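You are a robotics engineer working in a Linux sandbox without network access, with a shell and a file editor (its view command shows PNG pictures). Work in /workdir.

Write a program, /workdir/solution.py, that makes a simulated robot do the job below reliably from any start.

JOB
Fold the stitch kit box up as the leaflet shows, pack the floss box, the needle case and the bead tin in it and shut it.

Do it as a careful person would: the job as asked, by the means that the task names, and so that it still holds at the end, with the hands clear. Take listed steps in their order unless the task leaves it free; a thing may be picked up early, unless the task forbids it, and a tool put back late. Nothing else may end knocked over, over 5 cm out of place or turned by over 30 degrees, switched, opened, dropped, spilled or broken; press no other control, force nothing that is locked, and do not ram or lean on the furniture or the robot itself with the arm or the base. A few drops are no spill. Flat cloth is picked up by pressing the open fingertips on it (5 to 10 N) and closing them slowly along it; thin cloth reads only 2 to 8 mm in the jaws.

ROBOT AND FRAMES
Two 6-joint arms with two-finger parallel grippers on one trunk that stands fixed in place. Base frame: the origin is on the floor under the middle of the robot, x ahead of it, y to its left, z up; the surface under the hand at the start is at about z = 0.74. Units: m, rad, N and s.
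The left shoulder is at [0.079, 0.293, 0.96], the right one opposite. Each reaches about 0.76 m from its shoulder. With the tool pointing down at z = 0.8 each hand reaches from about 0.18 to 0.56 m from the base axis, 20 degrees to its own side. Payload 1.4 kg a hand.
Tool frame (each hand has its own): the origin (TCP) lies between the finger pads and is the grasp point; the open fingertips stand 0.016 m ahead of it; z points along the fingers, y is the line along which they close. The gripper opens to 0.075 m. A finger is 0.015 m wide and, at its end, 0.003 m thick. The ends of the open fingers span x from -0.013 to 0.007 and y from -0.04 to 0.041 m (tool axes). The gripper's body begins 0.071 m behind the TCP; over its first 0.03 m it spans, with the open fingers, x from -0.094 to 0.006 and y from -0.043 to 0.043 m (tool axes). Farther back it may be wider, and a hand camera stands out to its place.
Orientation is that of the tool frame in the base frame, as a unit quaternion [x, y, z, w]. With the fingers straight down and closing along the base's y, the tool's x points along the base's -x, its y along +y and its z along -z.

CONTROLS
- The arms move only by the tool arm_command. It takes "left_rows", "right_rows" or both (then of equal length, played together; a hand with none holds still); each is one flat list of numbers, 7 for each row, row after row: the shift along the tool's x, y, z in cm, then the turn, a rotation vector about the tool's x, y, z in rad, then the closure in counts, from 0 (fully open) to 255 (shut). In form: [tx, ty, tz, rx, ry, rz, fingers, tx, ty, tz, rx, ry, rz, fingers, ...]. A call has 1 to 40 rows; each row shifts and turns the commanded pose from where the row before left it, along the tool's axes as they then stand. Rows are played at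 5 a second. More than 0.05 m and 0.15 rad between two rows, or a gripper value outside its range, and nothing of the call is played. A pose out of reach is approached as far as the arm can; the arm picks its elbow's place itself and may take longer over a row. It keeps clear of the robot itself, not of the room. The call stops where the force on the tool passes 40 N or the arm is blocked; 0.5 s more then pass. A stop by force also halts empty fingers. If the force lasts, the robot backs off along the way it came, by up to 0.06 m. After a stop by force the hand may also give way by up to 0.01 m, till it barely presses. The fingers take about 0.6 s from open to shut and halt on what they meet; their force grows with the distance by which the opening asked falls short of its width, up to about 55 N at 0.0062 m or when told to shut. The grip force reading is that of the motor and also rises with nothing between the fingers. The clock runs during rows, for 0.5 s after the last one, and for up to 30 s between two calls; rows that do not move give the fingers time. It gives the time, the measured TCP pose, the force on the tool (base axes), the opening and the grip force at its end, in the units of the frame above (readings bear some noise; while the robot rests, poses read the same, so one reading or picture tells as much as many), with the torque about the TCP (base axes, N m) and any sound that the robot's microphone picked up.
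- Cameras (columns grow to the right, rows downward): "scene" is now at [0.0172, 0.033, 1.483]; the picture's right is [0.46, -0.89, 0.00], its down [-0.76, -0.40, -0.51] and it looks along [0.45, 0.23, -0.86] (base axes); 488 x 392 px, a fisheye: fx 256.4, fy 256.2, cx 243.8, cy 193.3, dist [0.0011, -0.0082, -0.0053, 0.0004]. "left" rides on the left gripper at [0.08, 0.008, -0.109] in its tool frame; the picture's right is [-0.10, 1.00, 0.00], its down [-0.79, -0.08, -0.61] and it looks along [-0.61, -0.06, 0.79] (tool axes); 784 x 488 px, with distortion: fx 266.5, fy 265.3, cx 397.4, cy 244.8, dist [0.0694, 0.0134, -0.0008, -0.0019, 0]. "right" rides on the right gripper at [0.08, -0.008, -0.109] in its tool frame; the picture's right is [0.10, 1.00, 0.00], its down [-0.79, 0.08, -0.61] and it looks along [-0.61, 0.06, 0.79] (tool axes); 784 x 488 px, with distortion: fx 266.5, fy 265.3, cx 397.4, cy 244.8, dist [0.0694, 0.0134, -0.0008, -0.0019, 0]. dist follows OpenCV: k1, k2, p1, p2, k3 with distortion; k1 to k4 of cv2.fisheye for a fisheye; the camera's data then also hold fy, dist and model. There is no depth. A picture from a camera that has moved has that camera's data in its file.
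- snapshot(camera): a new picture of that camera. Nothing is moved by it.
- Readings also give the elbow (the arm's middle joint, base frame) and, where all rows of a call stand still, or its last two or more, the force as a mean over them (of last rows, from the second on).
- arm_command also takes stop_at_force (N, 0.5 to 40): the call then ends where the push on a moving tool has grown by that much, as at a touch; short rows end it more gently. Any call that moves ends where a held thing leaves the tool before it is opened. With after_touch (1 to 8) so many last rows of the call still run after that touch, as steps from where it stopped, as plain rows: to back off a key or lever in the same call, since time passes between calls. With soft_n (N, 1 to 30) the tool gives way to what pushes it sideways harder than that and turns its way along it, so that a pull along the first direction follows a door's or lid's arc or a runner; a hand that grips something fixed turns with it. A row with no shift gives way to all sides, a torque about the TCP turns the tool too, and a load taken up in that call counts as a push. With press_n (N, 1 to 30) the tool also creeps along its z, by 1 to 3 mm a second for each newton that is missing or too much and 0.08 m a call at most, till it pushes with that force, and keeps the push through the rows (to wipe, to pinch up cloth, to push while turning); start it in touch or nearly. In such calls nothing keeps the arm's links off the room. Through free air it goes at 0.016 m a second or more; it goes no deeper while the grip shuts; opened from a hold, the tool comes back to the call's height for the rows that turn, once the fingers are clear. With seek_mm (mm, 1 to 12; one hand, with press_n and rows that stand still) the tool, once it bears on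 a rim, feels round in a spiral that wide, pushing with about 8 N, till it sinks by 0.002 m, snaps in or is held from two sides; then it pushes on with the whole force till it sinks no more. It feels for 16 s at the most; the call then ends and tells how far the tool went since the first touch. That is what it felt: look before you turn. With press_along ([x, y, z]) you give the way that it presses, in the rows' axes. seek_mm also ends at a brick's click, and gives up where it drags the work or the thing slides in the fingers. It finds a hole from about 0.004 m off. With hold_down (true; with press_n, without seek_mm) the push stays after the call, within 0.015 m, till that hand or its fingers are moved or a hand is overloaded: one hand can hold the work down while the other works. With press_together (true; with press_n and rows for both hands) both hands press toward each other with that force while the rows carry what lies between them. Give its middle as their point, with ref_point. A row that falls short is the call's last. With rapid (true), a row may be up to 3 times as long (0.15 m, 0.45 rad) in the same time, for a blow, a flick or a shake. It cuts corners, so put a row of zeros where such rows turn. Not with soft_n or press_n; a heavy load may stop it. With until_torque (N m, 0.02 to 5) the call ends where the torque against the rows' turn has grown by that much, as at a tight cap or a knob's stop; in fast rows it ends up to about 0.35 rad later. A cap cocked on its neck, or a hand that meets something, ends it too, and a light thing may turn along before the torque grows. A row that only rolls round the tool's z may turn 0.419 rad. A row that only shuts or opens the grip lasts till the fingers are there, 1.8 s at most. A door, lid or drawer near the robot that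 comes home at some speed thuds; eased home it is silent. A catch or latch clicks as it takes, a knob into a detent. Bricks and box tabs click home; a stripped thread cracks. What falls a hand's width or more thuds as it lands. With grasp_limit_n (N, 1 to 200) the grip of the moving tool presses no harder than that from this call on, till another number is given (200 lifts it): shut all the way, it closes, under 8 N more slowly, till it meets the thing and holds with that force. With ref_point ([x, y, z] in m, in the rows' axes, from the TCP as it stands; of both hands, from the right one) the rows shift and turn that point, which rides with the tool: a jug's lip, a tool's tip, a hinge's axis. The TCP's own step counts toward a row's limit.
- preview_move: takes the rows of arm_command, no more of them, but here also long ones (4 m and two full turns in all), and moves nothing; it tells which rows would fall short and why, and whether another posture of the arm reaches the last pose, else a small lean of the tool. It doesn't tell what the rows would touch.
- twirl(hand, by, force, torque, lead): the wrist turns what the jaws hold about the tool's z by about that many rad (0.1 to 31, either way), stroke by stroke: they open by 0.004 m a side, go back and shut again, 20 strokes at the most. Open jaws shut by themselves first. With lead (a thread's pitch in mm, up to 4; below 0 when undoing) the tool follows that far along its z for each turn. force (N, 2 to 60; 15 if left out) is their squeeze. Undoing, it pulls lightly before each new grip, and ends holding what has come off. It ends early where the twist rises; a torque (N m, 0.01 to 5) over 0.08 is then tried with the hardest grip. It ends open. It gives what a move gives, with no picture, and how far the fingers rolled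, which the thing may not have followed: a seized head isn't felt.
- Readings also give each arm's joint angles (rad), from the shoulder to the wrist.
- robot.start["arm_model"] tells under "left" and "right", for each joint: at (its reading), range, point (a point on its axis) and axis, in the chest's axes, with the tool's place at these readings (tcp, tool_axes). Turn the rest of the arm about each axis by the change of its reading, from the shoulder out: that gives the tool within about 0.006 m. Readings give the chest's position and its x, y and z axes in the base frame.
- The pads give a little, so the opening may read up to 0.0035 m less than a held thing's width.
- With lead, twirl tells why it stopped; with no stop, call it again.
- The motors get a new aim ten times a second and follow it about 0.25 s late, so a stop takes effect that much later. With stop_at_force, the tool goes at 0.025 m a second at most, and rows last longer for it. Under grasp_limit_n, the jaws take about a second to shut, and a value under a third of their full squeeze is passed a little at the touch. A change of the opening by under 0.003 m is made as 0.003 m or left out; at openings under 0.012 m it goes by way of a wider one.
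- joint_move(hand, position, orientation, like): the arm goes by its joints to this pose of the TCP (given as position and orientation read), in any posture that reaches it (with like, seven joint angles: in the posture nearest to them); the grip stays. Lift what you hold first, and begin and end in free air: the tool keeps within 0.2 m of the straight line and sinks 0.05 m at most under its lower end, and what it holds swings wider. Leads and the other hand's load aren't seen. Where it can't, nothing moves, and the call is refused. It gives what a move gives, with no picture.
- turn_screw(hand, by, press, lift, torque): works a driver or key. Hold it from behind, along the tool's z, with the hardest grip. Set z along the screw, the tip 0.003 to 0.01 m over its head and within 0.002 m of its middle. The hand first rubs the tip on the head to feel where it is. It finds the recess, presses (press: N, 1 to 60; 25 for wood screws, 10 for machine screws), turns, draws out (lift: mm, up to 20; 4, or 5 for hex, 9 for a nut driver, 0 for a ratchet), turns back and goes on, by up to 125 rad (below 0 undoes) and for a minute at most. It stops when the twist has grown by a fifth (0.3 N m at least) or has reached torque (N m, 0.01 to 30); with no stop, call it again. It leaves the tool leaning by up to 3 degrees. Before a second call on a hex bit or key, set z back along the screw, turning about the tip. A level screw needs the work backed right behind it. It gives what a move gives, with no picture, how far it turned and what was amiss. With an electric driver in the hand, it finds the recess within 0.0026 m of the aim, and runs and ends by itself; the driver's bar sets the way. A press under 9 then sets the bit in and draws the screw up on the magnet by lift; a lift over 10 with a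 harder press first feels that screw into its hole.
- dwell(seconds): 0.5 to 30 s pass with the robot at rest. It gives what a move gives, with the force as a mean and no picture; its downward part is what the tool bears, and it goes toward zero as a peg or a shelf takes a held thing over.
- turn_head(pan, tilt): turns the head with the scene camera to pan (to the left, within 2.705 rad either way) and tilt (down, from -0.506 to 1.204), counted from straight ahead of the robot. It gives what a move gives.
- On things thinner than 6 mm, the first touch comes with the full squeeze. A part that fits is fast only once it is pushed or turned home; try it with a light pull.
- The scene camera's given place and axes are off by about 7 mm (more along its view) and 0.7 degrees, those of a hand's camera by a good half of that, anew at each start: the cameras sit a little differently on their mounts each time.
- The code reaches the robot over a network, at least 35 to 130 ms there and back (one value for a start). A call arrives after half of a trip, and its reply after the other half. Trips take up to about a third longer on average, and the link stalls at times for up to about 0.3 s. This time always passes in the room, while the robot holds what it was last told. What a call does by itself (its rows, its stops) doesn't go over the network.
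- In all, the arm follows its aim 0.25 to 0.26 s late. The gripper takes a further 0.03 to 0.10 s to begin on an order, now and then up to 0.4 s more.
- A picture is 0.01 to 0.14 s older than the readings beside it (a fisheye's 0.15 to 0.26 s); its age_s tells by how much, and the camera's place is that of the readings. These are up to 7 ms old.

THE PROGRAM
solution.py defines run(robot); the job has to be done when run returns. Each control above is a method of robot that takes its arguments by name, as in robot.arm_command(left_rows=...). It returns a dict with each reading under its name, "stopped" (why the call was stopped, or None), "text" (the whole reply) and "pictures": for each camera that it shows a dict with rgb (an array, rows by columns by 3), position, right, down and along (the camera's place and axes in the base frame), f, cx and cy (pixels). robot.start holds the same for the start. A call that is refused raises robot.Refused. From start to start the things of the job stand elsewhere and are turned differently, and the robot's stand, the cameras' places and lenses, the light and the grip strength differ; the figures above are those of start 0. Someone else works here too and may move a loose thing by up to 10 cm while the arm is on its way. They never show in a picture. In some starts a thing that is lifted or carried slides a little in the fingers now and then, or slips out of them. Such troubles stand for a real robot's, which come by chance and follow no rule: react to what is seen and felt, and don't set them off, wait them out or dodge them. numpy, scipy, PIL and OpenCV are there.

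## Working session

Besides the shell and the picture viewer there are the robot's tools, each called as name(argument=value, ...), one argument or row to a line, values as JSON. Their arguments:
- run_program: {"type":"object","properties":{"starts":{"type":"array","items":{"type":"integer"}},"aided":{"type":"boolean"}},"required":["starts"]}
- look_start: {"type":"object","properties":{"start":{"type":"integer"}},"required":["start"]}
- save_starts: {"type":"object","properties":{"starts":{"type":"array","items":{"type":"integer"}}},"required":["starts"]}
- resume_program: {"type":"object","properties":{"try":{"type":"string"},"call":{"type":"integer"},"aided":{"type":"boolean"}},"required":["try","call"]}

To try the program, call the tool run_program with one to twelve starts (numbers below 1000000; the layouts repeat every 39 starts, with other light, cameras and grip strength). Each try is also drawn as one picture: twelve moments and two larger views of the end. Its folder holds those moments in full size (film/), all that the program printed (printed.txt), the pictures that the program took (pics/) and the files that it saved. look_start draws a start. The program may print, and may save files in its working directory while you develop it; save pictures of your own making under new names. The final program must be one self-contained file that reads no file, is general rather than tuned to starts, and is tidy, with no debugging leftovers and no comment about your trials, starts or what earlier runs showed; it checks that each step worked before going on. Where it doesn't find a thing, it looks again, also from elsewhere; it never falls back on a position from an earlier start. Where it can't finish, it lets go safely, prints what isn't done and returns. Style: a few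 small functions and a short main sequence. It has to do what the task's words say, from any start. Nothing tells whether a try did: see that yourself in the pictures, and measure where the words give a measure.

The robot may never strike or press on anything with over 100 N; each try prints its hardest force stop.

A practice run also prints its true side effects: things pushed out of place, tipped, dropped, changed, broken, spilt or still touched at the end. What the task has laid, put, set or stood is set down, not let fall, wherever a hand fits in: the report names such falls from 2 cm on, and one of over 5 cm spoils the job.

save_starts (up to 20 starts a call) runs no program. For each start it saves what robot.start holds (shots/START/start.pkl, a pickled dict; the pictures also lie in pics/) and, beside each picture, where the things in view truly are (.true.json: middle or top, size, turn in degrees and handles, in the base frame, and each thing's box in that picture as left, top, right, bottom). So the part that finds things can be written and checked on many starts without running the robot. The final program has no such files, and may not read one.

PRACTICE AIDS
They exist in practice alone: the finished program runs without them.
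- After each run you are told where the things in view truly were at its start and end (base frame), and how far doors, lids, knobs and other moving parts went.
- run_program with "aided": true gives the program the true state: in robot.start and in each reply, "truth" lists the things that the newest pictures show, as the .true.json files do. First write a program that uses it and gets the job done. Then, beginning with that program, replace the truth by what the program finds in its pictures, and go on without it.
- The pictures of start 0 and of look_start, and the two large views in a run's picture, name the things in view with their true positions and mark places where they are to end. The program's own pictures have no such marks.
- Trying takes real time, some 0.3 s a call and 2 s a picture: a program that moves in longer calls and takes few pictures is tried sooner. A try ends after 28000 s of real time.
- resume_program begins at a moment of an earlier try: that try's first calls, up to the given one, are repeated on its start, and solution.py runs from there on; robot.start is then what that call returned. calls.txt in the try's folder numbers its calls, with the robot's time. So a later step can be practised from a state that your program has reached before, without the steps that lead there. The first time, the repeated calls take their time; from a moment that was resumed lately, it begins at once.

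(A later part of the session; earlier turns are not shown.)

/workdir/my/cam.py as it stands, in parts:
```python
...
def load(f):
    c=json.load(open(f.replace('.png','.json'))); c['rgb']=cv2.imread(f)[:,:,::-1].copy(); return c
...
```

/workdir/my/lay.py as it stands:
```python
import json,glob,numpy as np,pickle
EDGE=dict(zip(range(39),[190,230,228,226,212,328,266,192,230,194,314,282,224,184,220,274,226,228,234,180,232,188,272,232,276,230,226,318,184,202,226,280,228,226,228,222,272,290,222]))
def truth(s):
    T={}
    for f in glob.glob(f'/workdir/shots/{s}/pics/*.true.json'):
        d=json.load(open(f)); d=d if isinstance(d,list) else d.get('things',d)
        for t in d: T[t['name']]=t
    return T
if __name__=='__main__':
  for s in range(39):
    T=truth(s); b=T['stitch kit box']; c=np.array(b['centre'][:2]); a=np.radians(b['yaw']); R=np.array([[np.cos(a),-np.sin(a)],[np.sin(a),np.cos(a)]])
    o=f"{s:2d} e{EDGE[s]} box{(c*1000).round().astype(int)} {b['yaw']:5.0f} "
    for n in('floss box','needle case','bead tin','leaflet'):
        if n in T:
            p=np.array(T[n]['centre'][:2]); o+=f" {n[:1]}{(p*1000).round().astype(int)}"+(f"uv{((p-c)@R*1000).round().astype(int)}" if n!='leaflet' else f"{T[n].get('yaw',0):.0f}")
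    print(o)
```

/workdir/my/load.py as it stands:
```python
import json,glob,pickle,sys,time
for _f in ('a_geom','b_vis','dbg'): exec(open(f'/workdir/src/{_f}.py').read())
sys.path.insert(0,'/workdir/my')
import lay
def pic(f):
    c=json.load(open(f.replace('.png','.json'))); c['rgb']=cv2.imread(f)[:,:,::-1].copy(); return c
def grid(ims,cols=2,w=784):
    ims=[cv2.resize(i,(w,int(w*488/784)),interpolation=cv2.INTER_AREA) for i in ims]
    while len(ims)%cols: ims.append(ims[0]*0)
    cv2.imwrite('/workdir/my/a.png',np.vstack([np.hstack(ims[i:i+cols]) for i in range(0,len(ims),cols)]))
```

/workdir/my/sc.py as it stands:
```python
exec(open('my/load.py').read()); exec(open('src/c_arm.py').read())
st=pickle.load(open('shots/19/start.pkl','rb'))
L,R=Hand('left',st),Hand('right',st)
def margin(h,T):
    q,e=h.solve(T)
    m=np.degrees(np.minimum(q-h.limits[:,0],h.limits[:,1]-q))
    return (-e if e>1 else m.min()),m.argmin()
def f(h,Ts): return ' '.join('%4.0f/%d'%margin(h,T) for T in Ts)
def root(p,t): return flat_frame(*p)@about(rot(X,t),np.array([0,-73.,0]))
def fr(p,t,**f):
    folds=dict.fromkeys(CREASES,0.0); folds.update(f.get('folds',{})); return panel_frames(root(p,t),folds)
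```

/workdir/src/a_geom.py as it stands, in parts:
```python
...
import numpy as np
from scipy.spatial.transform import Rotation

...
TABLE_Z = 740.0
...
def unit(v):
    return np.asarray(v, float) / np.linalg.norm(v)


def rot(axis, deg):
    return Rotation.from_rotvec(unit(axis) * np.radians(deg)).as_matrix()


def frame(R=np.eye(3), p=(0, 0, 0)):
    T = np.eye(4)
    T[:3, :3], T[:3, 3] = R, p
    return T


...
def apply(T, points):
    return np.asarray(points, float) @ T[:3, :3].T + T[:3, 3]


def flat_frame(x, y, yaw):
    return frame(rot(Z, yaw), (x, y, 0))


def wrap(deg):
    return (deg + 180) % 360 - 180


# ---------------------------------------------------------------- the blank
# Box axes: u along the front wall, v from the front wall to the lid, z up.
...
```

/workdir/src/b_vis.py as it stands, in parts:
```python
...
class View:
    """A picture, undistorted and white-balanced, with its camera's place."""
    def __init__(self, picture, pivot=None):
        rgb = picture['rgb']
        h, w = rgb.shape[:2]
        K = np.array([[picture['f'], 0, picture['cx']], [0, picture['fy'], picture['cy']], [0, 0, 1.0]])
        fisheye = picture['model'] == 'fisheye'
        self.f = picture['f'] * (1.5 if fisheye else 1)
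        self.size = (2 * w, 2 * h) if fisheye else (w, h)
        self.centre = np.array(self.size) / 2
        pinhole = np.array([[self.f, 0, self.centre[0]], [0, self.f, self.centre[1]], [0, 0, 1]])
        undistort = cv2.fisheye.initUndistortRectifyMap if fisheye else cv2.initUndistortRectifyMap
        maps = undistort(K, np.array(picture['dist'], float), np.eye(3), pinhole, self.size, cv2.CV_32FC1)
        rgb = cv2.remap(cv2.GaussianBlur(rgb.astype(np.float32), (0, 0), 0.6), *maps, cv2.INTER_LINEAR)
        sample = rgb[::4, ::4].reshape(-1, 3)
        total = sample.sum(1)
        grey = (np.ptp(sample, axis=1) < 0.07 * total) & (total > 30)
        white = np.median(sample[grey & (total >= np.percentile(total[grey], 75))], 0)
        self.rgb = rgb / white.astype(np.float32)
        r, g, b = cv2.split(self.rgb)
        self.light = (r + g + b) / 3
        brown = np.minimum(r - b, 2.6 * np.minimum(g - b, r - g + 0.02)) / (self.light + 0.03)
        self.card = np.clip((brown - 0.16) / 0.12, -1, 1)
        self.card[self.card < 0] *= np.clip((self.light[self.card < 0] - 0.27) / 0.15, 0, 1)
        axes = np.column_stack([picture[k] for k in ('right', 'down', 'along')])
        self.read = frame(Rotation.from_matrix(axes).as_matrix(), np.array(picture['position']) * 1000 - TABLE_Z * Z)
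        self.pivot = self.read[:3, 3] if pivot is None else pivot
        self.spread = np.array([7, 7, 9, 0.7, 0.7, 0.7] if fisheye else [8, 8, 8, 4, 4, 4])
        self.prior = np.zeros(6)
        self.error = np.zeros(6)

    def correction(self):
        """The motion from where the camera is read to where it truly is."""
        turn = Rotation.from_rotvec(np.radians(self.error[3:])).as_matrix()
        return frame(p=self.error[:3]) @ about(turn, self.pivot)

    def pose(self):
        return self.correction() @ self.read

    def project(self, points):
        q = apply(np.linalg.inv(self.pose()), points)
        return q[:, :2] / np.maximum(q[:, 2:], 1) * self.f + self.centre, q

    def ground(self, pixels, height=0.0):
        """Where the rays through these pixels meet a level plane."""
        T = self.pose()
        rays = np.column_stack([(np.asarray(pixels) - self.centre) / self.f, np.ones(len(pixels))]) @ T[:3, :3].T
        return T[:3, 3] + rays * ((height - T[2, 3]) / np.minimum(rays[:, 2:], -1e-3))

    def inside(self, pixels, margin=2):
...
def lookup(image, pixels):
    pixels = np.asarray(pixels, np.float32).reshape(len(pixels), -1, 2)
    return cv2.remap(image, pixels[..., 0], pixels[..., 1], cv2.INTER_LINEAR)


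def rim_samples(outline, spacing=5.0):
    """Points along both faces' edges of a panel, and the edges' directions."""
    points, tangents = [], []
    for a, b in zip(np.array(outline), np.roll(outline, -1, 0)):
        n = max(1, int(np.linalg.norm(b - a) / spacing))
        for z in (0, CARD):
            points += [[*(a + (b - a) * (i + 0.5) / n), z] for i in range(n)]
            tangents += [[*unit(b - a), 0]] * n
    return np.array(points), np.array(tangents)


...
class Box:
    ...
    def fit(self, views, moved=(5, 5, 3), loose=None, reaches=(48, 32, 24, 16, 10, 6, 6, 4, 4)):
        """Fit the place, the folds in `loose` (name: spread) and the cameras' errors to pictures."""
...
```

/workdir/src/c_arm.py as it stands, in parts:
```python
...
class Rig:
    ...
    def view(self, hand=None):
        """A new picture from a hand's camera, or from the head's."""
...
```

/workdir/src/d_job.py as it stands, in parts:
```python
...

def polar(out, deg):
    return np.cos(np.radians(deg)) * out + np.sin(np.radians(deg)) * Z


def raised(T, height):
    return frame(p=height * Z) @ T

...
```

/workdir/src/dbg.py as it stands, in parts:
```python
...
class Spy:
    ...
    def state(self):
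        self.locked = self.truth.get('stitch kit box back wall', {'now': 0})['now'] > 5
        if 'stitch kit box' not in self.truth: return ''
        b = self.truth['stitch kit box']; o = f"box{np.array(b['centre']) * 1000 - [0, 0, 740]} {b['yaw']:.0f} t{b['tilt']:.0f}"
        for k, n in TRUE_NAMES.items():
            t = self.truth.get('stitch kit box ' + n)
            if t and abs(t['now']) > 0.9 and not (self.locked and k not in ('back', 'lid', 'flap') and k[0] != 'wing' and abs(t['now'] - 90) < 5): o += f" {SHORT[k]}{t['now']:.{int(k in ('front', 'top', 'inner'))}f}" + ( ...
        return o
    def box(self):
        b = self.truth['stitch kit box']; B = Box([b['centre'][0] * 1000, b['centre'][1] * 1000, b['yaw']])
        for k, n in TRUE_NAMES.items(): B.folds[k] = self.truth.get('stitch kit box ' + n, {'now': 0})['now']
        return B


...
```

View /workdir/my/a.png

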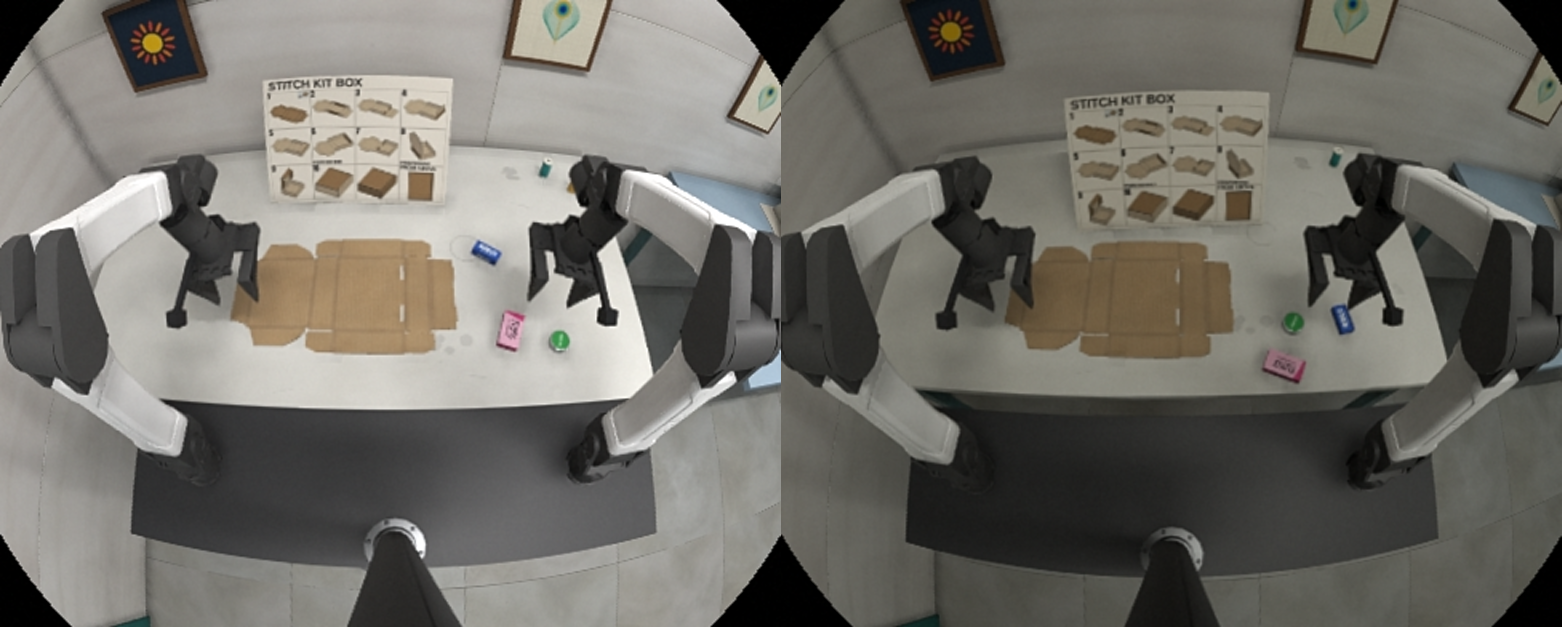

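```bash
cd /workdir; cat my/tab.py | head -30; grep -rh "preview" runs/*/calls.txt | head -3 | cut -c1-300; grep -rh -i "fall short\|would" runs/*/printed.txt runs/*/log.txt | head -8 | cut -c1-400
python3 - <<'E'
exec(open('my/load.py').read())
ims=[]
for s in (0,1,2,3,4,6,7,8,9,11,13,15):
    T=lay.truth(s)
    for cam in('right','scene'):
        v=View(pic(f'shots/{s}/pics/000_{cam}.png'))
        for n in('floss box','needle case','bead tin'):
            if n not in T: ims.append(np.zeros((90,90,3),np.uint8)); continue
            p=np.array(T[n]['centre'])*1000-[0,0,740]; px,q=v.project(p[None]); r=60*v.f/q[0,2]
            M=np.array([[45/r,0,45-px[0,0]*45/r],[0,45/r,45-px[0,1]*45/r]])
            ims.append(cv2.warpAffine(np.clip(v.rgb[:,:,::-1]*210,0,255).astype(np.uint8),M,(90,90)))
cv2.imwrite('my/a.png',np.vstack([np.hstack(ims[i:i+12]) for i in range(0,len(ims),12)]))
E
```

```text
import json,pickle,glob,numpy as np
names=set()
for i in range(39):
    T={}
    for c in ['scene','left','right']:
        for t in json.load(open(f'shots/{i}/pics/000_{c}.true.json'))['things']:
            T[t['name']]=t; names.add(t['name'])
    d=pickle.load(open(f'shots/{i}/start.pkl','rb'))
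    b=T['stitch kit box']
    s=f"{i:2d} box {b['centre']} {b['size']} yaw {b['yaw']:6.1f} "
    for n in ['floss box','needle case','bead tin']:
        if n in T: s+=f"| {T[n]['centre'][:2]} {T[n]['size']} {T[n]['yaw']:.0f}"
    print(s)
print(names)
for i in range(39):
    d=pickle.load(open(f'shots/{i}/start.pkl','rb'))
    print(i,d['left_position'],d['left_orientation'],d['right_position'],d['right_orientation'],d['head pan, tilt'],d['chest position'])
2 2.8 s preview_move
3 3.0 s preview_move
4 3.1 s preview_move
right hand out of reach, approached as far as the arm can: row 4 (row 4: the arm would meet the other arm; short by 0.0 m and 0.052 rad)
   >> right hand out of reach, approached as far as the arm can: row 1 (row 1: the arm would meet the robot's body; short by 0.007 m and 0.0 rad)
   >> right hand out of reach, approached as far as the arm can: row 1 (row 1: the arm would meet the robot's body; short by 0.003 m and 0.0 rad)
   >> right hand out of reach, approached as far as the arm can: row 1 (row 1: the arm would meet the robot's body; short by 0.004 m and 0.0 rad)
   >> right hand out of reach, approached as far as the arm can: row 1 (row 1: the arm would meet the robot's body; short by 0.004 m and 0.0 rad)
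   >> right hand out of reach, approached as far as the arm can: row 1 (row 1: the arm would meet the robot's body; short by 0.003 m and 0.0 rad)
   >> right hand out of reach, approached as far as the arm can: row 1 (row 1: the arm would meet the robot's body; short by 0.008 m and 0.0 rad)
   >> right hand out of reach, approached as far as the arm can: row 7 (row 7: the arm would meet the other arm; short by 0.004 m and 0.0 rad)
```

View /workdir/my/a.png

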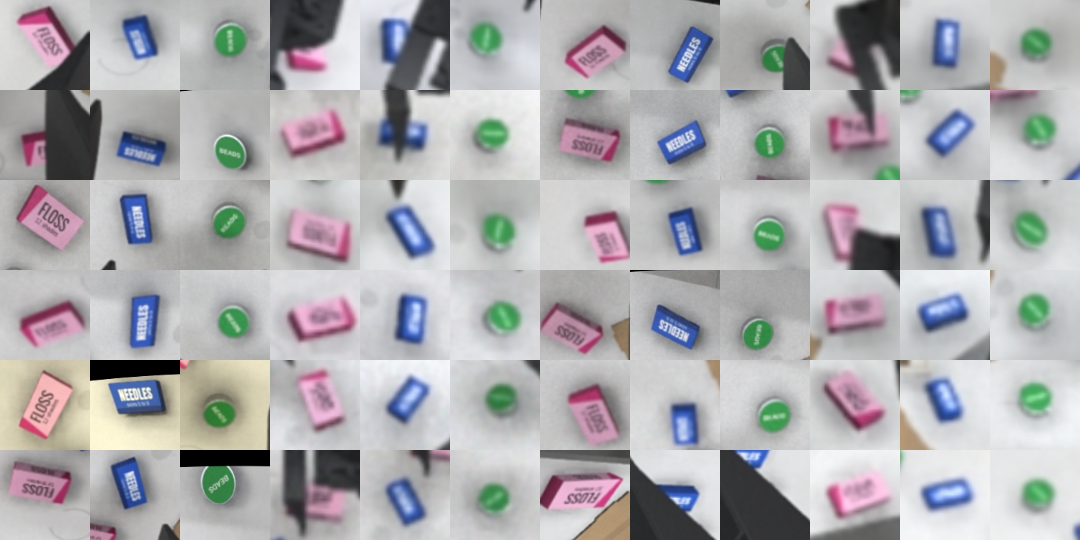

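```bash
cd /workdir; python3 - <<'E'
s=open('src/b_vis.py').read()
old=s[s.index("        sample = rgb[::4, ::4]"):s.index("    def correction(self):")]
new='''        axes = np.column_stack([picture[k] for k in ('right', 'down', 'along')])
        self.read = frame(Rotation.from_matrix(axes).as_matrix(), np.array(picture['position']) * 1000 - TABLE_Z * Z)
        self.pivot = self.read[:3, 3] if pivot is None else pivot
        self.spread = np.array([7, 7, 9, 0.7, 0.7, 0.7] if fisheye else [8, 8, 8, 4, 4, 4])
        self.prior = np.zeros(6)
        self.error = np.zeros(6)
        self.rgb = rgb / self.white(rgb)
        r, g, b = cv2.split(self.rgb)
        self.light = (r + g + b) / 3
        brown = np.minimum(r - b, 2.6 * np.minimum(g - b, r - g + 0.02)) / (self.light + 0.03)
        self.card = np.clip((brown - 0.16) / 0.12, -1, 1)
        self.card[self.card < 0] *= np.clip((self.light[self.card < 0] - 0.27) / 0.15, 0, 1)

    def white(self, rgb):
        """The colour of the bare table."""
        pixels = np.mgrid[:self.size[0]:4, :self.size[1]:4].reshape(2, -1).T
        sample = rgb[pixels[:, 1], pixels[:, 0]]
        total = sample.sum(1)
        grey = (np.ptp(sample, axis=1) < 0.07 * total) & (total > 30)
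        ahead = grey & (abs(self.ground(pixels) - (450, 0, 0)) < (280, 480, 1)).all(1)
        if ahead.sum() > 0.3 * grey.sum():
            grey = ahead
        return np.median(sample[grey & (total >= np.percentile(total[grey], 75))], 0)

'''
s=s.replace(old,new)
s+='''

class Item:
    """A thing to pack. It is known by its colour, and gripped across its width."""

    def __init__(self, name, size, colour, slot, round_top=False):
        self.name, self.size, self.colour, self.slot, self.round = name, np.array(size, float), colour, slot, round_top
        length, width, height = size
        if round_top:
            self.corners = np.array([rot(Z, a) @ (width / 2 - 2, 0, height) for a in range(0, 360, 15)])
        else:
            self.corners = np.array([(x * length / 2, y * width / 2, z * height) for x in (-1, 1) for y in (-1, 1) for z in (0, 1)])
        self.place = None
        self.floor = 0.0

    def find(self, view, floor=0.0):
        """Its place (x, y, yaw) in a picture if it is seen whole, standing at this height; else None."""
        mask = (self.colour(*cv2.split(view.rgb)) > 0.16 * view.light + 0.03).astype(np.uint8)
        count, labels, stats, centres = cv2.connectedComponentsWithStats(cv2.morphologyEx(mask, cv2.MORPH_CLOSE, np.ones((5, 5))))
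        ways = np.array([polar(X, a)[::2] for a in range(0, 360, 10)])
        for label in 1 + np.argsort(-stats[1:, cv2.CC_STAT_AREA])[:6]:
            middle = view.ground([centres[label]], floor + 0.8 * self.size[2])
            if stats[label, cv2.CC_STAT_AREA] < 40 or not (150 < middle[0, 0] < 820 and abs(middle[0, 1]) < 620):
                continue
            scale = view.project(middle)[1][0, 2] / view.f
            extent = (np.argwhere(labels == label)[:, ::-1] @ ways.T).max(0)

            def misfit(state):
                pixels = view.project(apply(flat_frame(*state[:3]), self.corners) + floor * Z)[0]
                return np.r_[((pixels @ ways.T).max(0) - extent) * scale + state[3], state[3]]

            best = min((least_squares(misfit, [*middle[0, :2], yaw, 0], loss='cauchy', max_nfev=30) for yaw in (0, 60, 120)), key=lambda fit: fit.cost)
            self.misfit = np.percentile(abs(best.fun), 80), best.x[3], scale
            if np.percentile(abs(best.fun), 80) < 1.5 + 0.5 * scale and abs(best.x[3]) < 2 + scale:
                return best.x[:3]
        return None


def make_items():
    """The things to pack, each with its place (u, v) in the box."""
    return [Item('needle case', (60, 32, 17), lambda r, g, b: (b - np.maximum(r, g)) * 0.7, (0, -22)),
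            Item('floss box', (75, 42, 20), lambda r, g, b: np.minimum(r - g, 2 * (b - g)), (-33, 31)),
            Item('bead tin', (44, 44, 18), lambda r, g, b: g - np.maximum(r, b), (40, 31), round_top=True)]
'''
open('src/b_vis.py','w').write(s)
g=open('src/a_geom.py').read()
g=g.replace("from scipy.spatial.transform","from scipy.optimize import least_squares\nfrom scipy.spatial.transform")
g=g.replace("# ---------------------------------------------------------------- the blank",'''def polar(out, deg):
    """The way that rises by deg from a level direction."""
    return np.cos(np.radians(deg)) * out + np.sin(np.radians(deg)) * Z


# ---------------------------------------------------------------- the blank''')
open('src/a_geom.py','w').write(g)
d=open('src/d_job.py').read()
d=d.replace('''def polar(out, deg):
    return np.cos(np.radians(deg)) * out + np.sin(np.radians(deg)) * Z


''','')
open('src/d_job.py','w').write(d)
E
cat > my/ti.py <<'E'
exec(open('my/load.py').read())
res={}
t0=time.time()
for s in range(39):
    T=lay.truth(s); o=f'{s:2d}'
    for cam in('scene','right'):
        v=View(pic(f'shots/{s}/pics/000_{cam}.png'))
        for it in make_items():
            it.misfit=(0,0,0); p=it.find(v); t=T.get(it.name)
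            if p is None: o+=f' | -- {it.misfit[0]:.1f}'; continue
            if t is None: o+=' | ??'; continue
            e=p[:2]-np.array(t['centre'][:2])*1000; dy=0 if it.round else wrap(2*(p[2]-t['yaw']))/2
            o+=f' | {e[0]:.0f},{e[1]:.0f},{dy:.0f} {it.misfit[0]:.1f}'; res.setdefault((cam,it.name),[]).append(it.misfit)
        o+='  #'
    print(o)
for k,v in res.items(): print(k,len(v),np.mean(v,0),np.std(v,0))
print(time.time()-t0)
E
python3 my/ti.py
```

```text
 0 | -- 3.7 | -- 5.2 | 1,16,0 0.3  # | -13,5,1 1.2 | -- 2.1 | -9,4,0 0.3  #
 1 | -- 1.3 | -- 4.3 | -0,-0,0 0.5  # | 11,21,-1 0.9 | 13,13,-2 0.8 | -- 2.2  #
 2 | -- 7.9 | 4,1,-1 1.6 | -0,7,0 0.2  # | 23,9,1 0.9 | -- 3.3 | 19,6,0 0.3  #
 3 | 2,-8,-2 1.5 | -- 2.1 | 4,-6,0 0.4  # | 8,9,-3 0.7 | 8,7,-3 0.8 | 8,7,0 0.2  #
 4 | -- 1.7 | -- 1.9 | -9,0,0 0.4  # | -7,2,1 0.6 | -7,3,-1 0.8 | -6,3,0 0.3  #
 5 | -- 1.8 | -- 2.2 | 2,3,0 0.6  # | -- 3.8 | -- 1.1 | -0,-28,0 0.3  #
 6 | -- 1.2 | -- 5.0 | -9,8,0 0.3  # | 9,15,4 0.7 | 24,32,4 0.7 | 11,6,0 0.2  #
 7 | -2,-9,2 1.2 | -3,-10,-0 1.2 | -2,-8,0 0.4  # | 8,13,0 0.7 | 18,11,-1 1.0 | 6,12,0 0.2  #
 8 | -- 1.4 | -- 2.7 | 4,-1,0 0.4  # | 15,1,-4 0.7 | 26,-15,-6 1.0 | 24,-5,0 0.3  #
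 9 | -- 1.7 | -- 1.5 | 0,-10,0 0.7  # | -9,6,-4 0.9 | -- 3.6 | 9,-7,0 0.3  #
10 | -- 1.6 | -10,-1,0 1.5 | -14,0,0 0.6  # | -- 0.0 | -17,-12,3 0.7 | -37,-1,0 0.5  #
11 | 9,1,1 1.1 | 7,0,3 2.0 | 8,0,0 0.4  # | 38,18,-0 1.2 | 15,12,1 1.0 | 11,14,0 0.3  #
12 | -4,1,1 1.3 | -- 1.9 | -11,3,0 0.6  # | 7,-14,-1 0.7 | 11,-16,2 0.9 | -- 0.0  #
13 | -- 1.5 | -- 5.6 | -6,3,0 0.6  # | -14,-11,1 1.0 | -18,-9,1 0.9 | -11,-9,0 0.3  #
14 | -- 1.7 | -6,-3,0 1.5 | -7,-1,0 0.4  # | -- 3.7 | 11,-0,0 0.9 | 12,1,0 0.4  #
15 | -- 1.3 | -- 2.2 | -2,-2,0 0.7  # | -- 4.9 | -5,-14,2 1.1 | -- 0.0  #
16 | 3,0,-2 0.8 | 6,-1,1 1.2 | 3,1,0 0.3  # | -12,8,2 1.2 | -- 2.5 | -15,-1,0 0.3  #
17 | -- 1.5 | -- 2.1 | -1,11,0 0.5  # | -4,9,-0 1.2 | -- 4.6 | -- 10.9  #
18 | -- 3.3 | -- 0.0 | 11,-9,0 0.5  # | 16,23,4 0.7 | 27,22,3 1.0 | 11,15,0 0.4  #
19 | -- 2.2 | -1,-8,-1 1.6 | -1,-7,0 0.6  # | -- 2.0 | -10,1,4 0.8 | -1,1,0 0.2  #
20 | -- 1.6 | 5,4,3 1.9 | -- 3.8  # | -- 1.2 | -- 1.6 | -37,6,0 0.4  #
21 | -- 1.4 | -- 3.6 | -3,-2,0 0.4  # | 8,-6,-3 0.9 | 5,-11,-3 1.1 | 5,3,0 0.2  #
22 | -2,4,-0 1.2 | -- 5.3 | -- 0.0  # | 5,25,1 0.8 | 11,30,2 0.5 | 5,28,0 0.4  #
23 | -- 1.3 | -- 5.7 | 5,4,0 0.9  # | 7,22,3 1.5 | 9,33,5 1.5 | 9,39,0 0.8  #
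24 | 4,10,1 1.7 | 6,14,5 2.2 | 4,10,0 0.4  # | -3,67,3 0.7 | -- 4.5 | -3,42,0 0.6  #
25 | -- 1.3 | -- 5.9 | 4,11,0 0.4  # | -20,1,-4 0.6 | -- 1.4 | -13,0,0 0.4  #
26 | -- 1.6 | -- 2.6 | -6,19,0 1.4  # | 2,3,2 0.8 | 1,6,2 1.0 | 5,4,0 0.3  #
27 | -- 1.8 | -10,-3,5 1.4 | -8,-2,0 0.5  # | -- 0.0 | -48,21,5 0.9 | -39,18,0 0.8  #
28 | -- 1.5 | -7,10,-4 2.4 | -7,9,0 0.5  # | -- 4.0 | 3,11,-4 0.4 | 9,9,0 1.1  #
29 | -- 1.1 | -- 1.9 | 11,4,0 0.6  # | -- 1.0 | -12,1,1 0.6 | -14,5,0 0.3  #
30 | -- 1.8 | -- 2.6 | -8,7,0 0.9  # | -13,2,-5 1.5 | -- 5.6 | -- 0.0  #
31 | -- 2.3 | -- 0.0 | 4,12,0 0.4  # | 22,1,-2 1.0 | -- 4.3 | 15,3,0 0.3  #
32 | -- 2.0 | -- 4.0 | 3,5,0 0.6  # | -24,6,2 1.3 | -- 1.3 | -23,3,0 0.5  #
33 | -- 8.2 | -- 4.3 | -0,6,0 0.7  # | -- 2.4 | -- 1.2 | -1,-8,0 0.3  #
34 | -- 2.4 | -- 0.0 | 2,3,0 0.6  # | -- 0.8 | -- 1.4 | -11,18,0 1.7  #
35 | -1,5,3 1.6 | -5,4,4 1.9 | -2,5,0 0.7  # | 1,14,3 1.3 | -0,8,2 1.0 | -1,4,0 0.3  #
36 | -- 1.8 | -- 5.9 | -5,-12,0 0.5  # | -3,3,4 0.8 | 1,3,2 0.9 | -3,-1,0 0.3  #
37 | -- 1.7 | -- 5.3 | 14,-3,0 0.5  # | -4,6,-2 0.6 | -1,-3,-2 0.6 | 3,11,0 0.2  #
38 | -0,-11,1 1.4 | -- 2.4 | 1,-8,0 0.4  # | 11,27,-5 0.7 | 14,15,-6 0.7 | 12,20,0 0.4  #
('scene', 'bead tin') 37 [ 0.5 -0.3  2.1] [0.2 0.4 0.1]
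('right', 'needle case') 28 [ 0.9 -2.3  1.4] [0.3 0.8 0.3]
('right', 'bead tin') 34 [ 0.4 -0.   1.4] [0.3 0.7 0.2]
('right', 'floss box') 25 [ 0.9 -2.1  1.5] [0.2 0.8 0.3]
('scene', 'floss box') 12 [ 1.7 -3.2  2.2] [0.4 0.7 0.1]
('scene', 'needle case') 9 [ 1.3 -3.7  2.1] [0.3 0.3 0.2]
20.425519227981567
```

```bash
cd /workdir; python3 - <<'E'
s=open('src/b_vis.py').read()
s=s.replace("return np.r_[((pixels @ ways.T).max(0) - extent) * scale + state[3], state[3]]","return ((pixels @ ways.T).max(0) - extent) * scale + state[3]")
s=s.replace("[*middle[0, :2], yaw, 0], loss='cauchy'","[*middle[0, :2], yaw, scale], loss='cauchy'")
s=s.replace("if np.percentile(abs(best.fun), 80) < 1.5 + 0.5 * scale and abs(best.x[3]) < 2 + scale:","if np.percentile(abs(best.fun), 80) < 1.5 + 0.5 * scale and abs(best.x[3] - scale) < 1.5 + 1.5 * scale:")
open('src/b_vis.py','w').write(s)
E
python3 my/ti.py | tail -28
```

```text
17 | -- 1.5 | -- 2.4 | -1,11,0 0.5  # | -- 1.0 | -- 4.5 | -- 7.8  #
18 | -- 3.1 | -- 0.0 | 11,-9,0 0.5  # | 16,23,4 0.7 | 27,22,3 0.9 | 11,15,0 0.4  #
19 | -- 1.9 | -- 1.6 | -1,-7,0 0.6  # | -- 1.8 | -- 0.7 | -1,1,0 0.2  #
20 | -- 1.6 | -- 1.9 | -- 3.3  # | -- 1.2 | -- 1.5 | -37,6,0 0.4  #
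21 | -- 1.4 | -- 3.1 | -3,-2,0 0.4  # | -- 0.9 | -- 1.1 | 5,3,0 0.2  #
22 | -- 1.1 | -- 4.4 | -- 0.0  # | -- 0.8 | 11,30,2 0.5 | 5,28,0 0.4  #
23 | -- 1.2 | -- 5.9 | 5,4,0 1.0  # | -- 1.5 | -- 1.4 | 9,39,0 0.8  #
24 | -- 1.5 | -- 2.2 | 4,10,0 0.4  # | -3,67,3 0.7 | -- 3.9 | -3,42,0 0.6  #
25 | -- 1.3 | -- 5.3 | 4,11,0 0.4  # | -20,1,-4 0.5 | -- 1.3 | -13,0,0 0.4  #
26 | -- 1.6 | -- 2.7 | -6,19,0 1.4  # | -- 0.8 | -- 1.0 | 5,4,0 0.3  #
27 | -- 1.9 | -- 1.3 | -8,-2,0 0.5  # | -- 0.0 | -- 0.9 | -39,18,0 0.7  #
28 | -- 1.5 | -- 2.2 | -7,9,0 0.5  # | -- 3.8 | 3,11,-4 0.4 | 9,9,0 1.1  #
29 | -- 1.0 | -- 1.8 | 11,4,0 0.6  # | -- 1.0 | -12,1,1 0.7 | -14,5,0 0.3  #
30 | -- 1.4 | -- 2.3 | -8,7,0 0.9  # | -- 1.5 | -- 4.9 | -- 0.0  #
31 | -- 2.3 | -- 0.0 | 4,12,0 0.4  # | 22,1,-2 1.0 | -- 4.1 | 15,3,0 0.2  #
32 | -- 1.6 | -- 3.8 | 3,5,0 0.6  # | -- 1.2 | -- 1.2 | -23,3,0 0.5  #
33 | -- 8.0 | -- 3.8 | -0,6,0 0.7  # | -- 2.3 | -- 1.2 | -1,-8,0 0.3  #
34 | -- 2.0 | -- 0.0 | 2,3,0 0.6  # | -- 0.7 | -- 1.4 | -11,18,0 1.9  #
35 | -- 1.5 | -4,4,3 2.1 | -2,5,0 0.7  # | 1,14,3 1.2 | -0,8,2 0.9 | -1,4,0 0.3  #
36 | -- 1.7 | -- 4.7 | -5,-12,0 0.5  # | -3,3,4 0.8 | -- 0.8 | -3,-1,0 0.3  #
37 | -- 1.5 | -- 4.0 | 14,-3,0 0.5  # | -4,6,-2 0.5 | -1,-3,-2 0.6 | 3,11,0 0.2  #
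38 | -- 1.3 | -- 2.0 | 1,-8,0 0.4  # | 11,27,-5 0.7 | -- 0.7 | 12,20,0 0.4  #
('scene', 'bead tin') 37 [ 0.5 -0.3  2.1] [0.2 0.4 0.1]
('right', 'bead tin') 34 [ 0.4 -0.   1.4] [0.3 0.7 0.2]
('right', 'floss box') 13 [ 0.8 -1.5  1.6] [0.2 0.4 0.3]
('right', 'needle case') 13 [ 0.8 -1.6  1.5] [0.2 0.7 0.3]
('scene', 'floss box') 2 [ 1.6 -1.9  2.2] [0.4 0.5 0. ]
17.79983353614807
```

```bash
cd /workdir; python3 - <<'E'
exec(open('my/load.py').read())
ims=[]
for s,cam in ((3,'right'),(4,'right'),(19,'right'),(3,'scene'),(4,'scene'),(19,'scene')):
    T=lay.truth(s); v=View(pic(f'shots/{s}/pics/000_{cam}.png'))
    for it in make_items()[:2]:
        t=T[it.name]; p=np.array(t['centre'])*1000-[0,0,740]; px,q=v.project(p[None]); r=65*v.f/q[0,2]
        m=it.colour(*cv2.split(v.rgb))>0.16*v.light+0.03
        ys,xs=np.nonzero(m); c=np.array([np.median(xs),np.median(ys)]); k=120/r
        M=np.array([[k,0,120-c[0]*k],[0,k,120-c[1]*k]])
        im=cv2.warpAffine(np.clip(v.rgb[:,:,::-1]*210,0,255).astype(np.uint8),M,(240,240))
        mm=cv2.warpAffine(m.astype(np.uint8)*255,M,(240,240))>127
        cv2.drawContours(im,cv2.findContours(mm.astype(np.uint8),0,2)[0],-1,(0,255,255),1)
        P=v.project(apply(flat_frame(*p[:2],t['yaw']),it.corners))[0]*k; P+=np.argwhere(mm)[:,::-1].mean(0)-P.mean(0)
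        cv2.polylines(im,[cv2.convexHull(P.astype(np.int32))],True,(0,255,0),1); ims.append(im)
cv2.imwrite('my/a.png',np.vstack([np.hstack(ims[i:i+6]) for i in range(0,len(ims),6)]))
E
```

```text
(no output)
```

View /workdir/my/a.png

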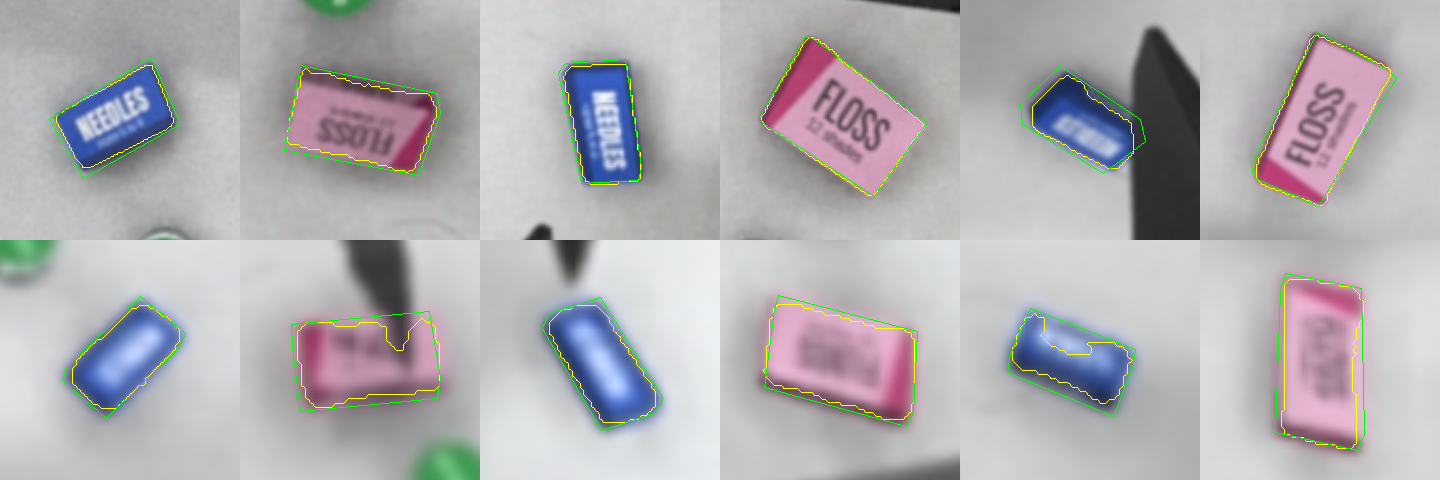

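```bash
cd /workdir; python3 - <<'E'
s=open('src/b_vis.py').read()
s=s.replace("> 0.16 * view.light + 0.03","> 0.11 * view.light + 0.025").replace("(b - np.maximum(r, g)) * 0.7","b - np.maximum(r, g)")
s=s.replace("yaw, scale]","yaw, 0]").replace("abs(best.x[3] - scale) < 1.5 + 1.5 * scale","abs(best.x[3]) < 2 + 1.5 * scale").replace("width / 2 - 2,","width / 2 - 1,")
open('src/b_vis.py','w').write(s)
E
python3 my/ti.py | tail -24
```

```text
22 | -2,4,0 1.3 | -- 5.8 | -- 0.0  # | 5,25,0 0.8 | 11,30,1 0.8 | 5,28,0 0.2  #
23 | 8,-0,-1 1.3 | -- 5.2 | 5,4,0 0.6  # | 7,22,3 0.6 | 10,34,5 1.8 | 9,39,0 0.7  #
24 | 5,11,1 1.6 | 4,14,-2 2.2 | 3,10,0 0.4  # | -3,67,3 0.6 | -- 4.9 | -3,42,0 0.7  #
25 | 5,11,-1 1.0 | -- 4.8 | 4,11,0 0.5  # | -20,1,-4 0.5 | -39,-16,-0 1.3 | -12,0,0 0.4  #
26 | -4,14,-1 1.6 | -9,14,3 1.4 | -6,19,0 1.2  # | 3,3,2 1.0 | 2,6,2 1.0 | 5,4,0 0.3  #
27 | -5,-5,-0 1.4 | -10,-3,3 1.4 | -8,-2,0 0.6  # | -- 0.0 | -48,21,3 1.0 | -39,18,0 0.6  #
28 | -7,9,2 1.5 | -6,9,0 1.5 | -7,9,0 0.3  # | -- 3.8 | 3,11,-4 0.6 | 10,9,0 0.7  #
29 | 13,1,2 1.2 | 11,0,0 1.9 | 11,4,0 0.6  # | -17,6,-1 0.9 | -12,1,1 0.7 | -14,5,0 0.3  #
30 | -3,2,2 1.4 | -9,5,-3 1.9 | -8,6,0 1.0  # | -13,1,-5 1.6 | -- 4.9 | -- 0.0  #
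31 | 3,11,-1 1.9 | -- 0.0 | 4,11,0 0.6  # | 21,1,-2 1.0 | -- 4.3 | 15,3,0 0.2  #
32 | 4,5,-1 1.9 | -- 4.5 | 3,5,0 0.6  # | -24,5,2 1.4 | -31,7,3 0.9 | -23,3,0 0.5  #
33 | -- 5.9 | -- 3.8 | -0,6,0 0.8  # | 2,-3,2 0.6 | -10,-3,2 1.2 | -0,-8,0 0.3  #
34 | 4,2,1 2.2 | -- 0.0 | 2,2,0 0.6  # | -8,22,0 0.7 | -23,25,-1 1.6 | -11,18,0 1.7  #
35 | -1,5,2 1.3 | -4,4,2 1.9 | -3,6,0 0.5  # | 1,13,4 0.8 | -0,8,2 0.7 | -1,4,0 0.3  #
36 | -6,-11,-0 1.3 | -- 5.1 | -5,-11,0 0.5  # | -3,3,4 0.7 | 2,3,3 0.6 | -3,-1,0 0.2  #
37 | 14,-4,-4 1.5 | -- 4.8 | 14,-3,0 0.4  # | -4,6,-3 0.6 | -1,-3,-2 0.7 | 3,11,0 0.3  #
38 | 0,-11,1 1.4 | -0,-6,0 1.8 | 0,-8,0 0.6  # | 11,27,-4 0.5 | 14,15,-5 0.7 | 12,20,0 0.5  #
('scene', 'bead tin') 37 [ 0.6 -0.   2.1] [0.2 0.5 0.1]
('right', 'needle case') 33 [ 0.8 -1.3  1.4] [0.3 1.  0.3]
('right', 'floss box') 33 [ 1.  -1.9  1.6] [0.4 1.2 0.2]
('right', 'bead tin') 34 [ 0.4 -0.5  1.4] [0.3 0.7 0.2]
('scene', 'needle case') 36 [ 1.4 -1.8  2.1] [0.3 0.5 0.2]
('scene', 'floss box') 24 [ 1.6 -2.7  2.2] [0.4 1.1 0.1]
13.883816242218018
```

```bash
cd /workdir; python3 - <<'E'
s=open('src/b_vis.py').read()
s=s.replace('''def rim_samples(''','''def table_edge(view, start, outward, span):
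    """How far from a point the table ends in a level direction: where its light drops most."""
    steps = np.arange(0, 330, 4)
    points = np.array([start + a * np.cross(outward, Z) + b * outward for a in np.arange(-span, span, 10) for b in steps])
    pixels = view.project(points)[0].reshape(-1, len(steps), 2)
    light = np.percentile(lookup(view.light, pixels), 70, axis=0)
    drop = light[:-4] - light[4:]
    return steps[2 + np.argmax(drop > min(0.12, 0.8 * drop.max()))] + 4


def rim_samples(''')
open('src/b_vis.py','w').write(s)
E
python3 - <<'E'
exec(open('my/load.py').read())
o=''
for s in range(39):
    v=View(pic(f'shots/{s}/pics/000_scene.png'))
    o+=f"{s}: {lay.EDGE[s]} {450-table_edge(v,np.array([450.,-100,0]),-X,280)} r{-330-table_edge(v,np.array([480.,-330,0]),-Y,150)} | "
print(o)
for f in ['runs/027_start19/pics/005_scene.png','runs/027_start4/pics/005_scene.png','runs/026_start9/pics/005_scene.png']:
    v=View(pic(f)); print(450-table_edge(v,np.array([450.,-100,0]),-X,280),-330-table_edge(v,np.array([480.,-330,0]),-Y,150))
E
grep -n -i "preview" my/*.py | head -5; grep -l preview runs/*/calls.txt | head -3
```

```text
0: 190 194 r-434 | 1: 230 234 r-342 | 2: 228 230 r-546 | 3: 226 230 r-514 | 4: 212 214 r-366 | 5: 328 330 r-398 | 6: 266 270 r-442 | 7: 192 194 r-462 | 8: 230 234 r-342 | 9: 194 198 r-366 | 10: 314 318 r-410 | 11: 282 286 r-502 | 12: 224 226 r-450 | 13: 184 190 r-398 | 14: 220 226 r-506 | 15: 274 438 r-602 | 16: 226 230 r-410 | 17: 228 234 r-438 | 18: 234 238 r-474 | 19: 180 186 r-482 | 20: 232 234 r-550 | 21: 188 194 r-358 | 22: 272 278 r-458 | 23: 232 390 r-414 | 24: 276 282 r-446 | 25: 230 234 r-390 | 26: 226 230 r-398 | 27: 318 322 r-502 | 28: 184 186 r-394 | 29: 202 206 r-386 | 30: 226 230 r-494 | 31: 280 282 r-394 | 32: 228 230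 r-370 | 33: 226 230 r-494 | 34: 228 230 r-570 | 35: 222 226 r-446 | 36: 272 274 r-438 | 37: 290 294 r-506 | 38: 222 226 r-454 | 
194 -398
222 -342
202 -374
runs/016_start2/calls.txt
```

```bash
cd /workdir; cat > my/scan6.py <<'E'
exec(open('my/sc.py').read())
def leaning(toward, deg): return np.sin(np.radians(deg)) * unit(toward) - np.cos(np.radians(deg)) * Z
print(R.pivots[0], np.degrees(R.limits).round())
for sgn in(1,-1):
  for r in (220,300,400,450,500,550,600,650,680,700,720,740):
    away=unit((630,323,0)); p=R.pivots[0]*(1,1,0)+r*away
    if sgn<0 and r not in(300,700): continue
    print(sgn,r,f(R,[pose(p+18*Z,leaning(away,l),sgn*away) for l in (0,10,20,30,40,50,55,60,65,70)]),'| hover',f(R,[pose(p+60*Z,leaning(away,l),sgn*away) for l in (0,30,50,60,65)]))
for p in((200,-430,220),(180,-480,200),(150,-520,200)):
    for yaw in (0,-45,-60): print(p,yaw,f(R,[pose(p,-Z,rot(Z,yaw)@Y)]))
E
python3 my/scan6.py; grep -B1 -A6 -i "preview" runs/016_start2/printed.txt | head -20; head -c 1500 runs/016_start2/printed.txt
```

```text
[  59.8 -300.1  179.1] [[-148.  173.]
 [ -88.  118.]
 [   2.  175.]
 [ -88.   88.]
 [   2.  178.]
 [-118.  118.]]
1 220   30/2   19/2    9/2   -3/2  -80/2 -112/2 -216/2 -268/2 -226/2 -166/2 | hover   33/2    4/2 -138/2 -225/2 -253/2
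1 300   36/5   37/5   27/2   17/2    8/2    3/2  -60/3 -146/2 -227/2 -319/2 | hover   36/5   19/2    1/2  -37/2 -134/2
1 400   34/5   35/5   35/5   35/5   31/2   25/2   19/3    7/3  -30/3 -102/3 | hover   34/5   35/5   24/2   18/3    5/3
1 450   34/5   34/5   34/5   34/5   34/5   33/5   30/3   18/3    7/3  -18/3 | hover   31/3   34/5   33/5   28/3   16/3
1 500   26/3   33/5   33/5   33/5   33/5   32/5   32/5   28/3   18/3    8/3 | hover   19/3   33/5   32/5   32/5   25/3
1 550  -16/2   33/5   33/5   33/5   32/5   32/5   32/5   31/5   28/3   19/3 | hover  -18/3   33/5   32/5   31/5   31/5
1 600  -55/3  -20/2   32/5   32/5   32/5   32/5   31/5   31/5   30/5   29/3 | hover  -60/3   32/5   32/5   31/5   30/5
1 650  -94/3  -60/2  -22/2   32/5   32/5   31/5   31/5   31/5   30/5   30/5 | hover  -98/3   32/5   31/5   31/5   30/5
1 680 -118/3  -83/2  -49/2  -17/2   31/5   31/5   31/5   30/5   30/5   30/5 | hover -122/3  -18/2   31/5   30/5   30/5
1 700 -134/3  -99/2  -65/2  -32/2   12/2   31/5   31/5   30/5   30/5   30/5 | hover -138/3  -35/2   31/5   30/5   30/5
1 720 -150/3 -115/2  -82/2  -50/2  -20/2   31/5   31/5   30/5   30/5   30/5 | hover -154/3  -52/2   31/5   30/5   30/5
1 740 -167/2 -132/2  -98/2  -66/2  -36/2  -11/2   21/2   30/5   30/5   30/5 | hover -170/3  -68/2   -9/2   30/5   30/5
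-1 300   36/5   37/5   27/2   17/2    8/2    3/2  -60/3 -146/2 -228/2 -319/2 | hover   36/5   19/2    1/2  -37/2 -134/2
-1 700 -134/3  -99/2  -65/2  -32/2   12/2   31/5   31/5   30/5   30/5   30/5 | hover -138/3  -35/2   31/5   30/5   30/5
(200, -430, 220) 0   13/3
(200, -430, 220) -45   13/3
(200, -430, 220) -60   13/3
(180, -480, 200) 0   18/3
(180, -480, 200) -45   18/3
(180, -480, 200) -60   18/3
(150, -520, 200) 0   18/3
(150, -520, 200) -45   18/3
(150, -520, 200) -60   18/3
left hand would fall short: row 17, 18, 19, 20, 21, 22, 23, 24, 25 (row 17: the arm would meet the robot's body; short by 0.01 m and 0.0 rad; no clear posture reaches the last pose from here) ['stopped', 'text', 'left hand would fall short', 'pictures']
camy 1.0 side 0 tilt 0:  -0.05:190B 0.05:190B 0.15:190B 0.25:190B 0.35:190B 0.45:220J 0.55:350J
camy 1.0 side 0 tilt 15:  -0.05:210B 0.05:210B 0.15:210B 0.25:210B 0.35:210B 0.45:260J 0.55:350J
camy 1.0 side 0 tilt 30:  -0.05:230B 0.05:230B 0.15:230B 0.25:230B 0.35:260J 0.45:290J 0.55:350J
camy 1.0 side 0 tilt 45:  -0.05:290B 0.05:290B 0.15:290B 0.25:290B 0.35:320J 0.45:300J 0.55:350J
camy 0.8 side 35 tilt 0:  -0.05:190B 0.05:190B 0.15:190B 0.25:190B 0.35:290J 0.45:350J 0.55:350J
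camy 0.8 side 35 tilt 15:  -0.05:210B 0.05:210B 0.15:210B 0.25:210B 0.35:270J 0.45:350J 0.55:350J
camy 0.8 side 35 tilt 30:  -0.05:240B 0.05:240B 0.15:250J 0.25:260J 0.35:260J 0.45:350J 0.55:350J
camy 0.8 side 35 tilt 45:  -0.05:300B 0.05:300B 0.15:300J 0.25:320J 0.35:300B 0.45:330J 0.55:350J
camy -1.0 side 0 tilt 0:  -0.05:350J 0.05:350J 0.15:220J 0.25:190B 0.35:190B 0.45:150B 0.55:ok
camy -1.0 side 0 tilt 15:  -0.05:350J 0.05:350J 0.15:260J 0.25:210B 0.35:210B 0.45:190B 0.55:ok
camy -1.0 side 0 tilt 30:  -0.05:350J 0.05:350J 0.15:290J 0.25:260J 0.35:240B 0.45:230B 0.55:ok
camy -1.0 side 0 tilt 45:  -0.05:350J 0.05:350J 0.15:310J 0.25:320J 0.35:290B 0.45:260B 0.55:ok
camy -0.8 side 35 tilt 0:  -0.05:350J 0.05:270J 0.15:190B 0.25:190B 0.35:190B 0.45:ok
```

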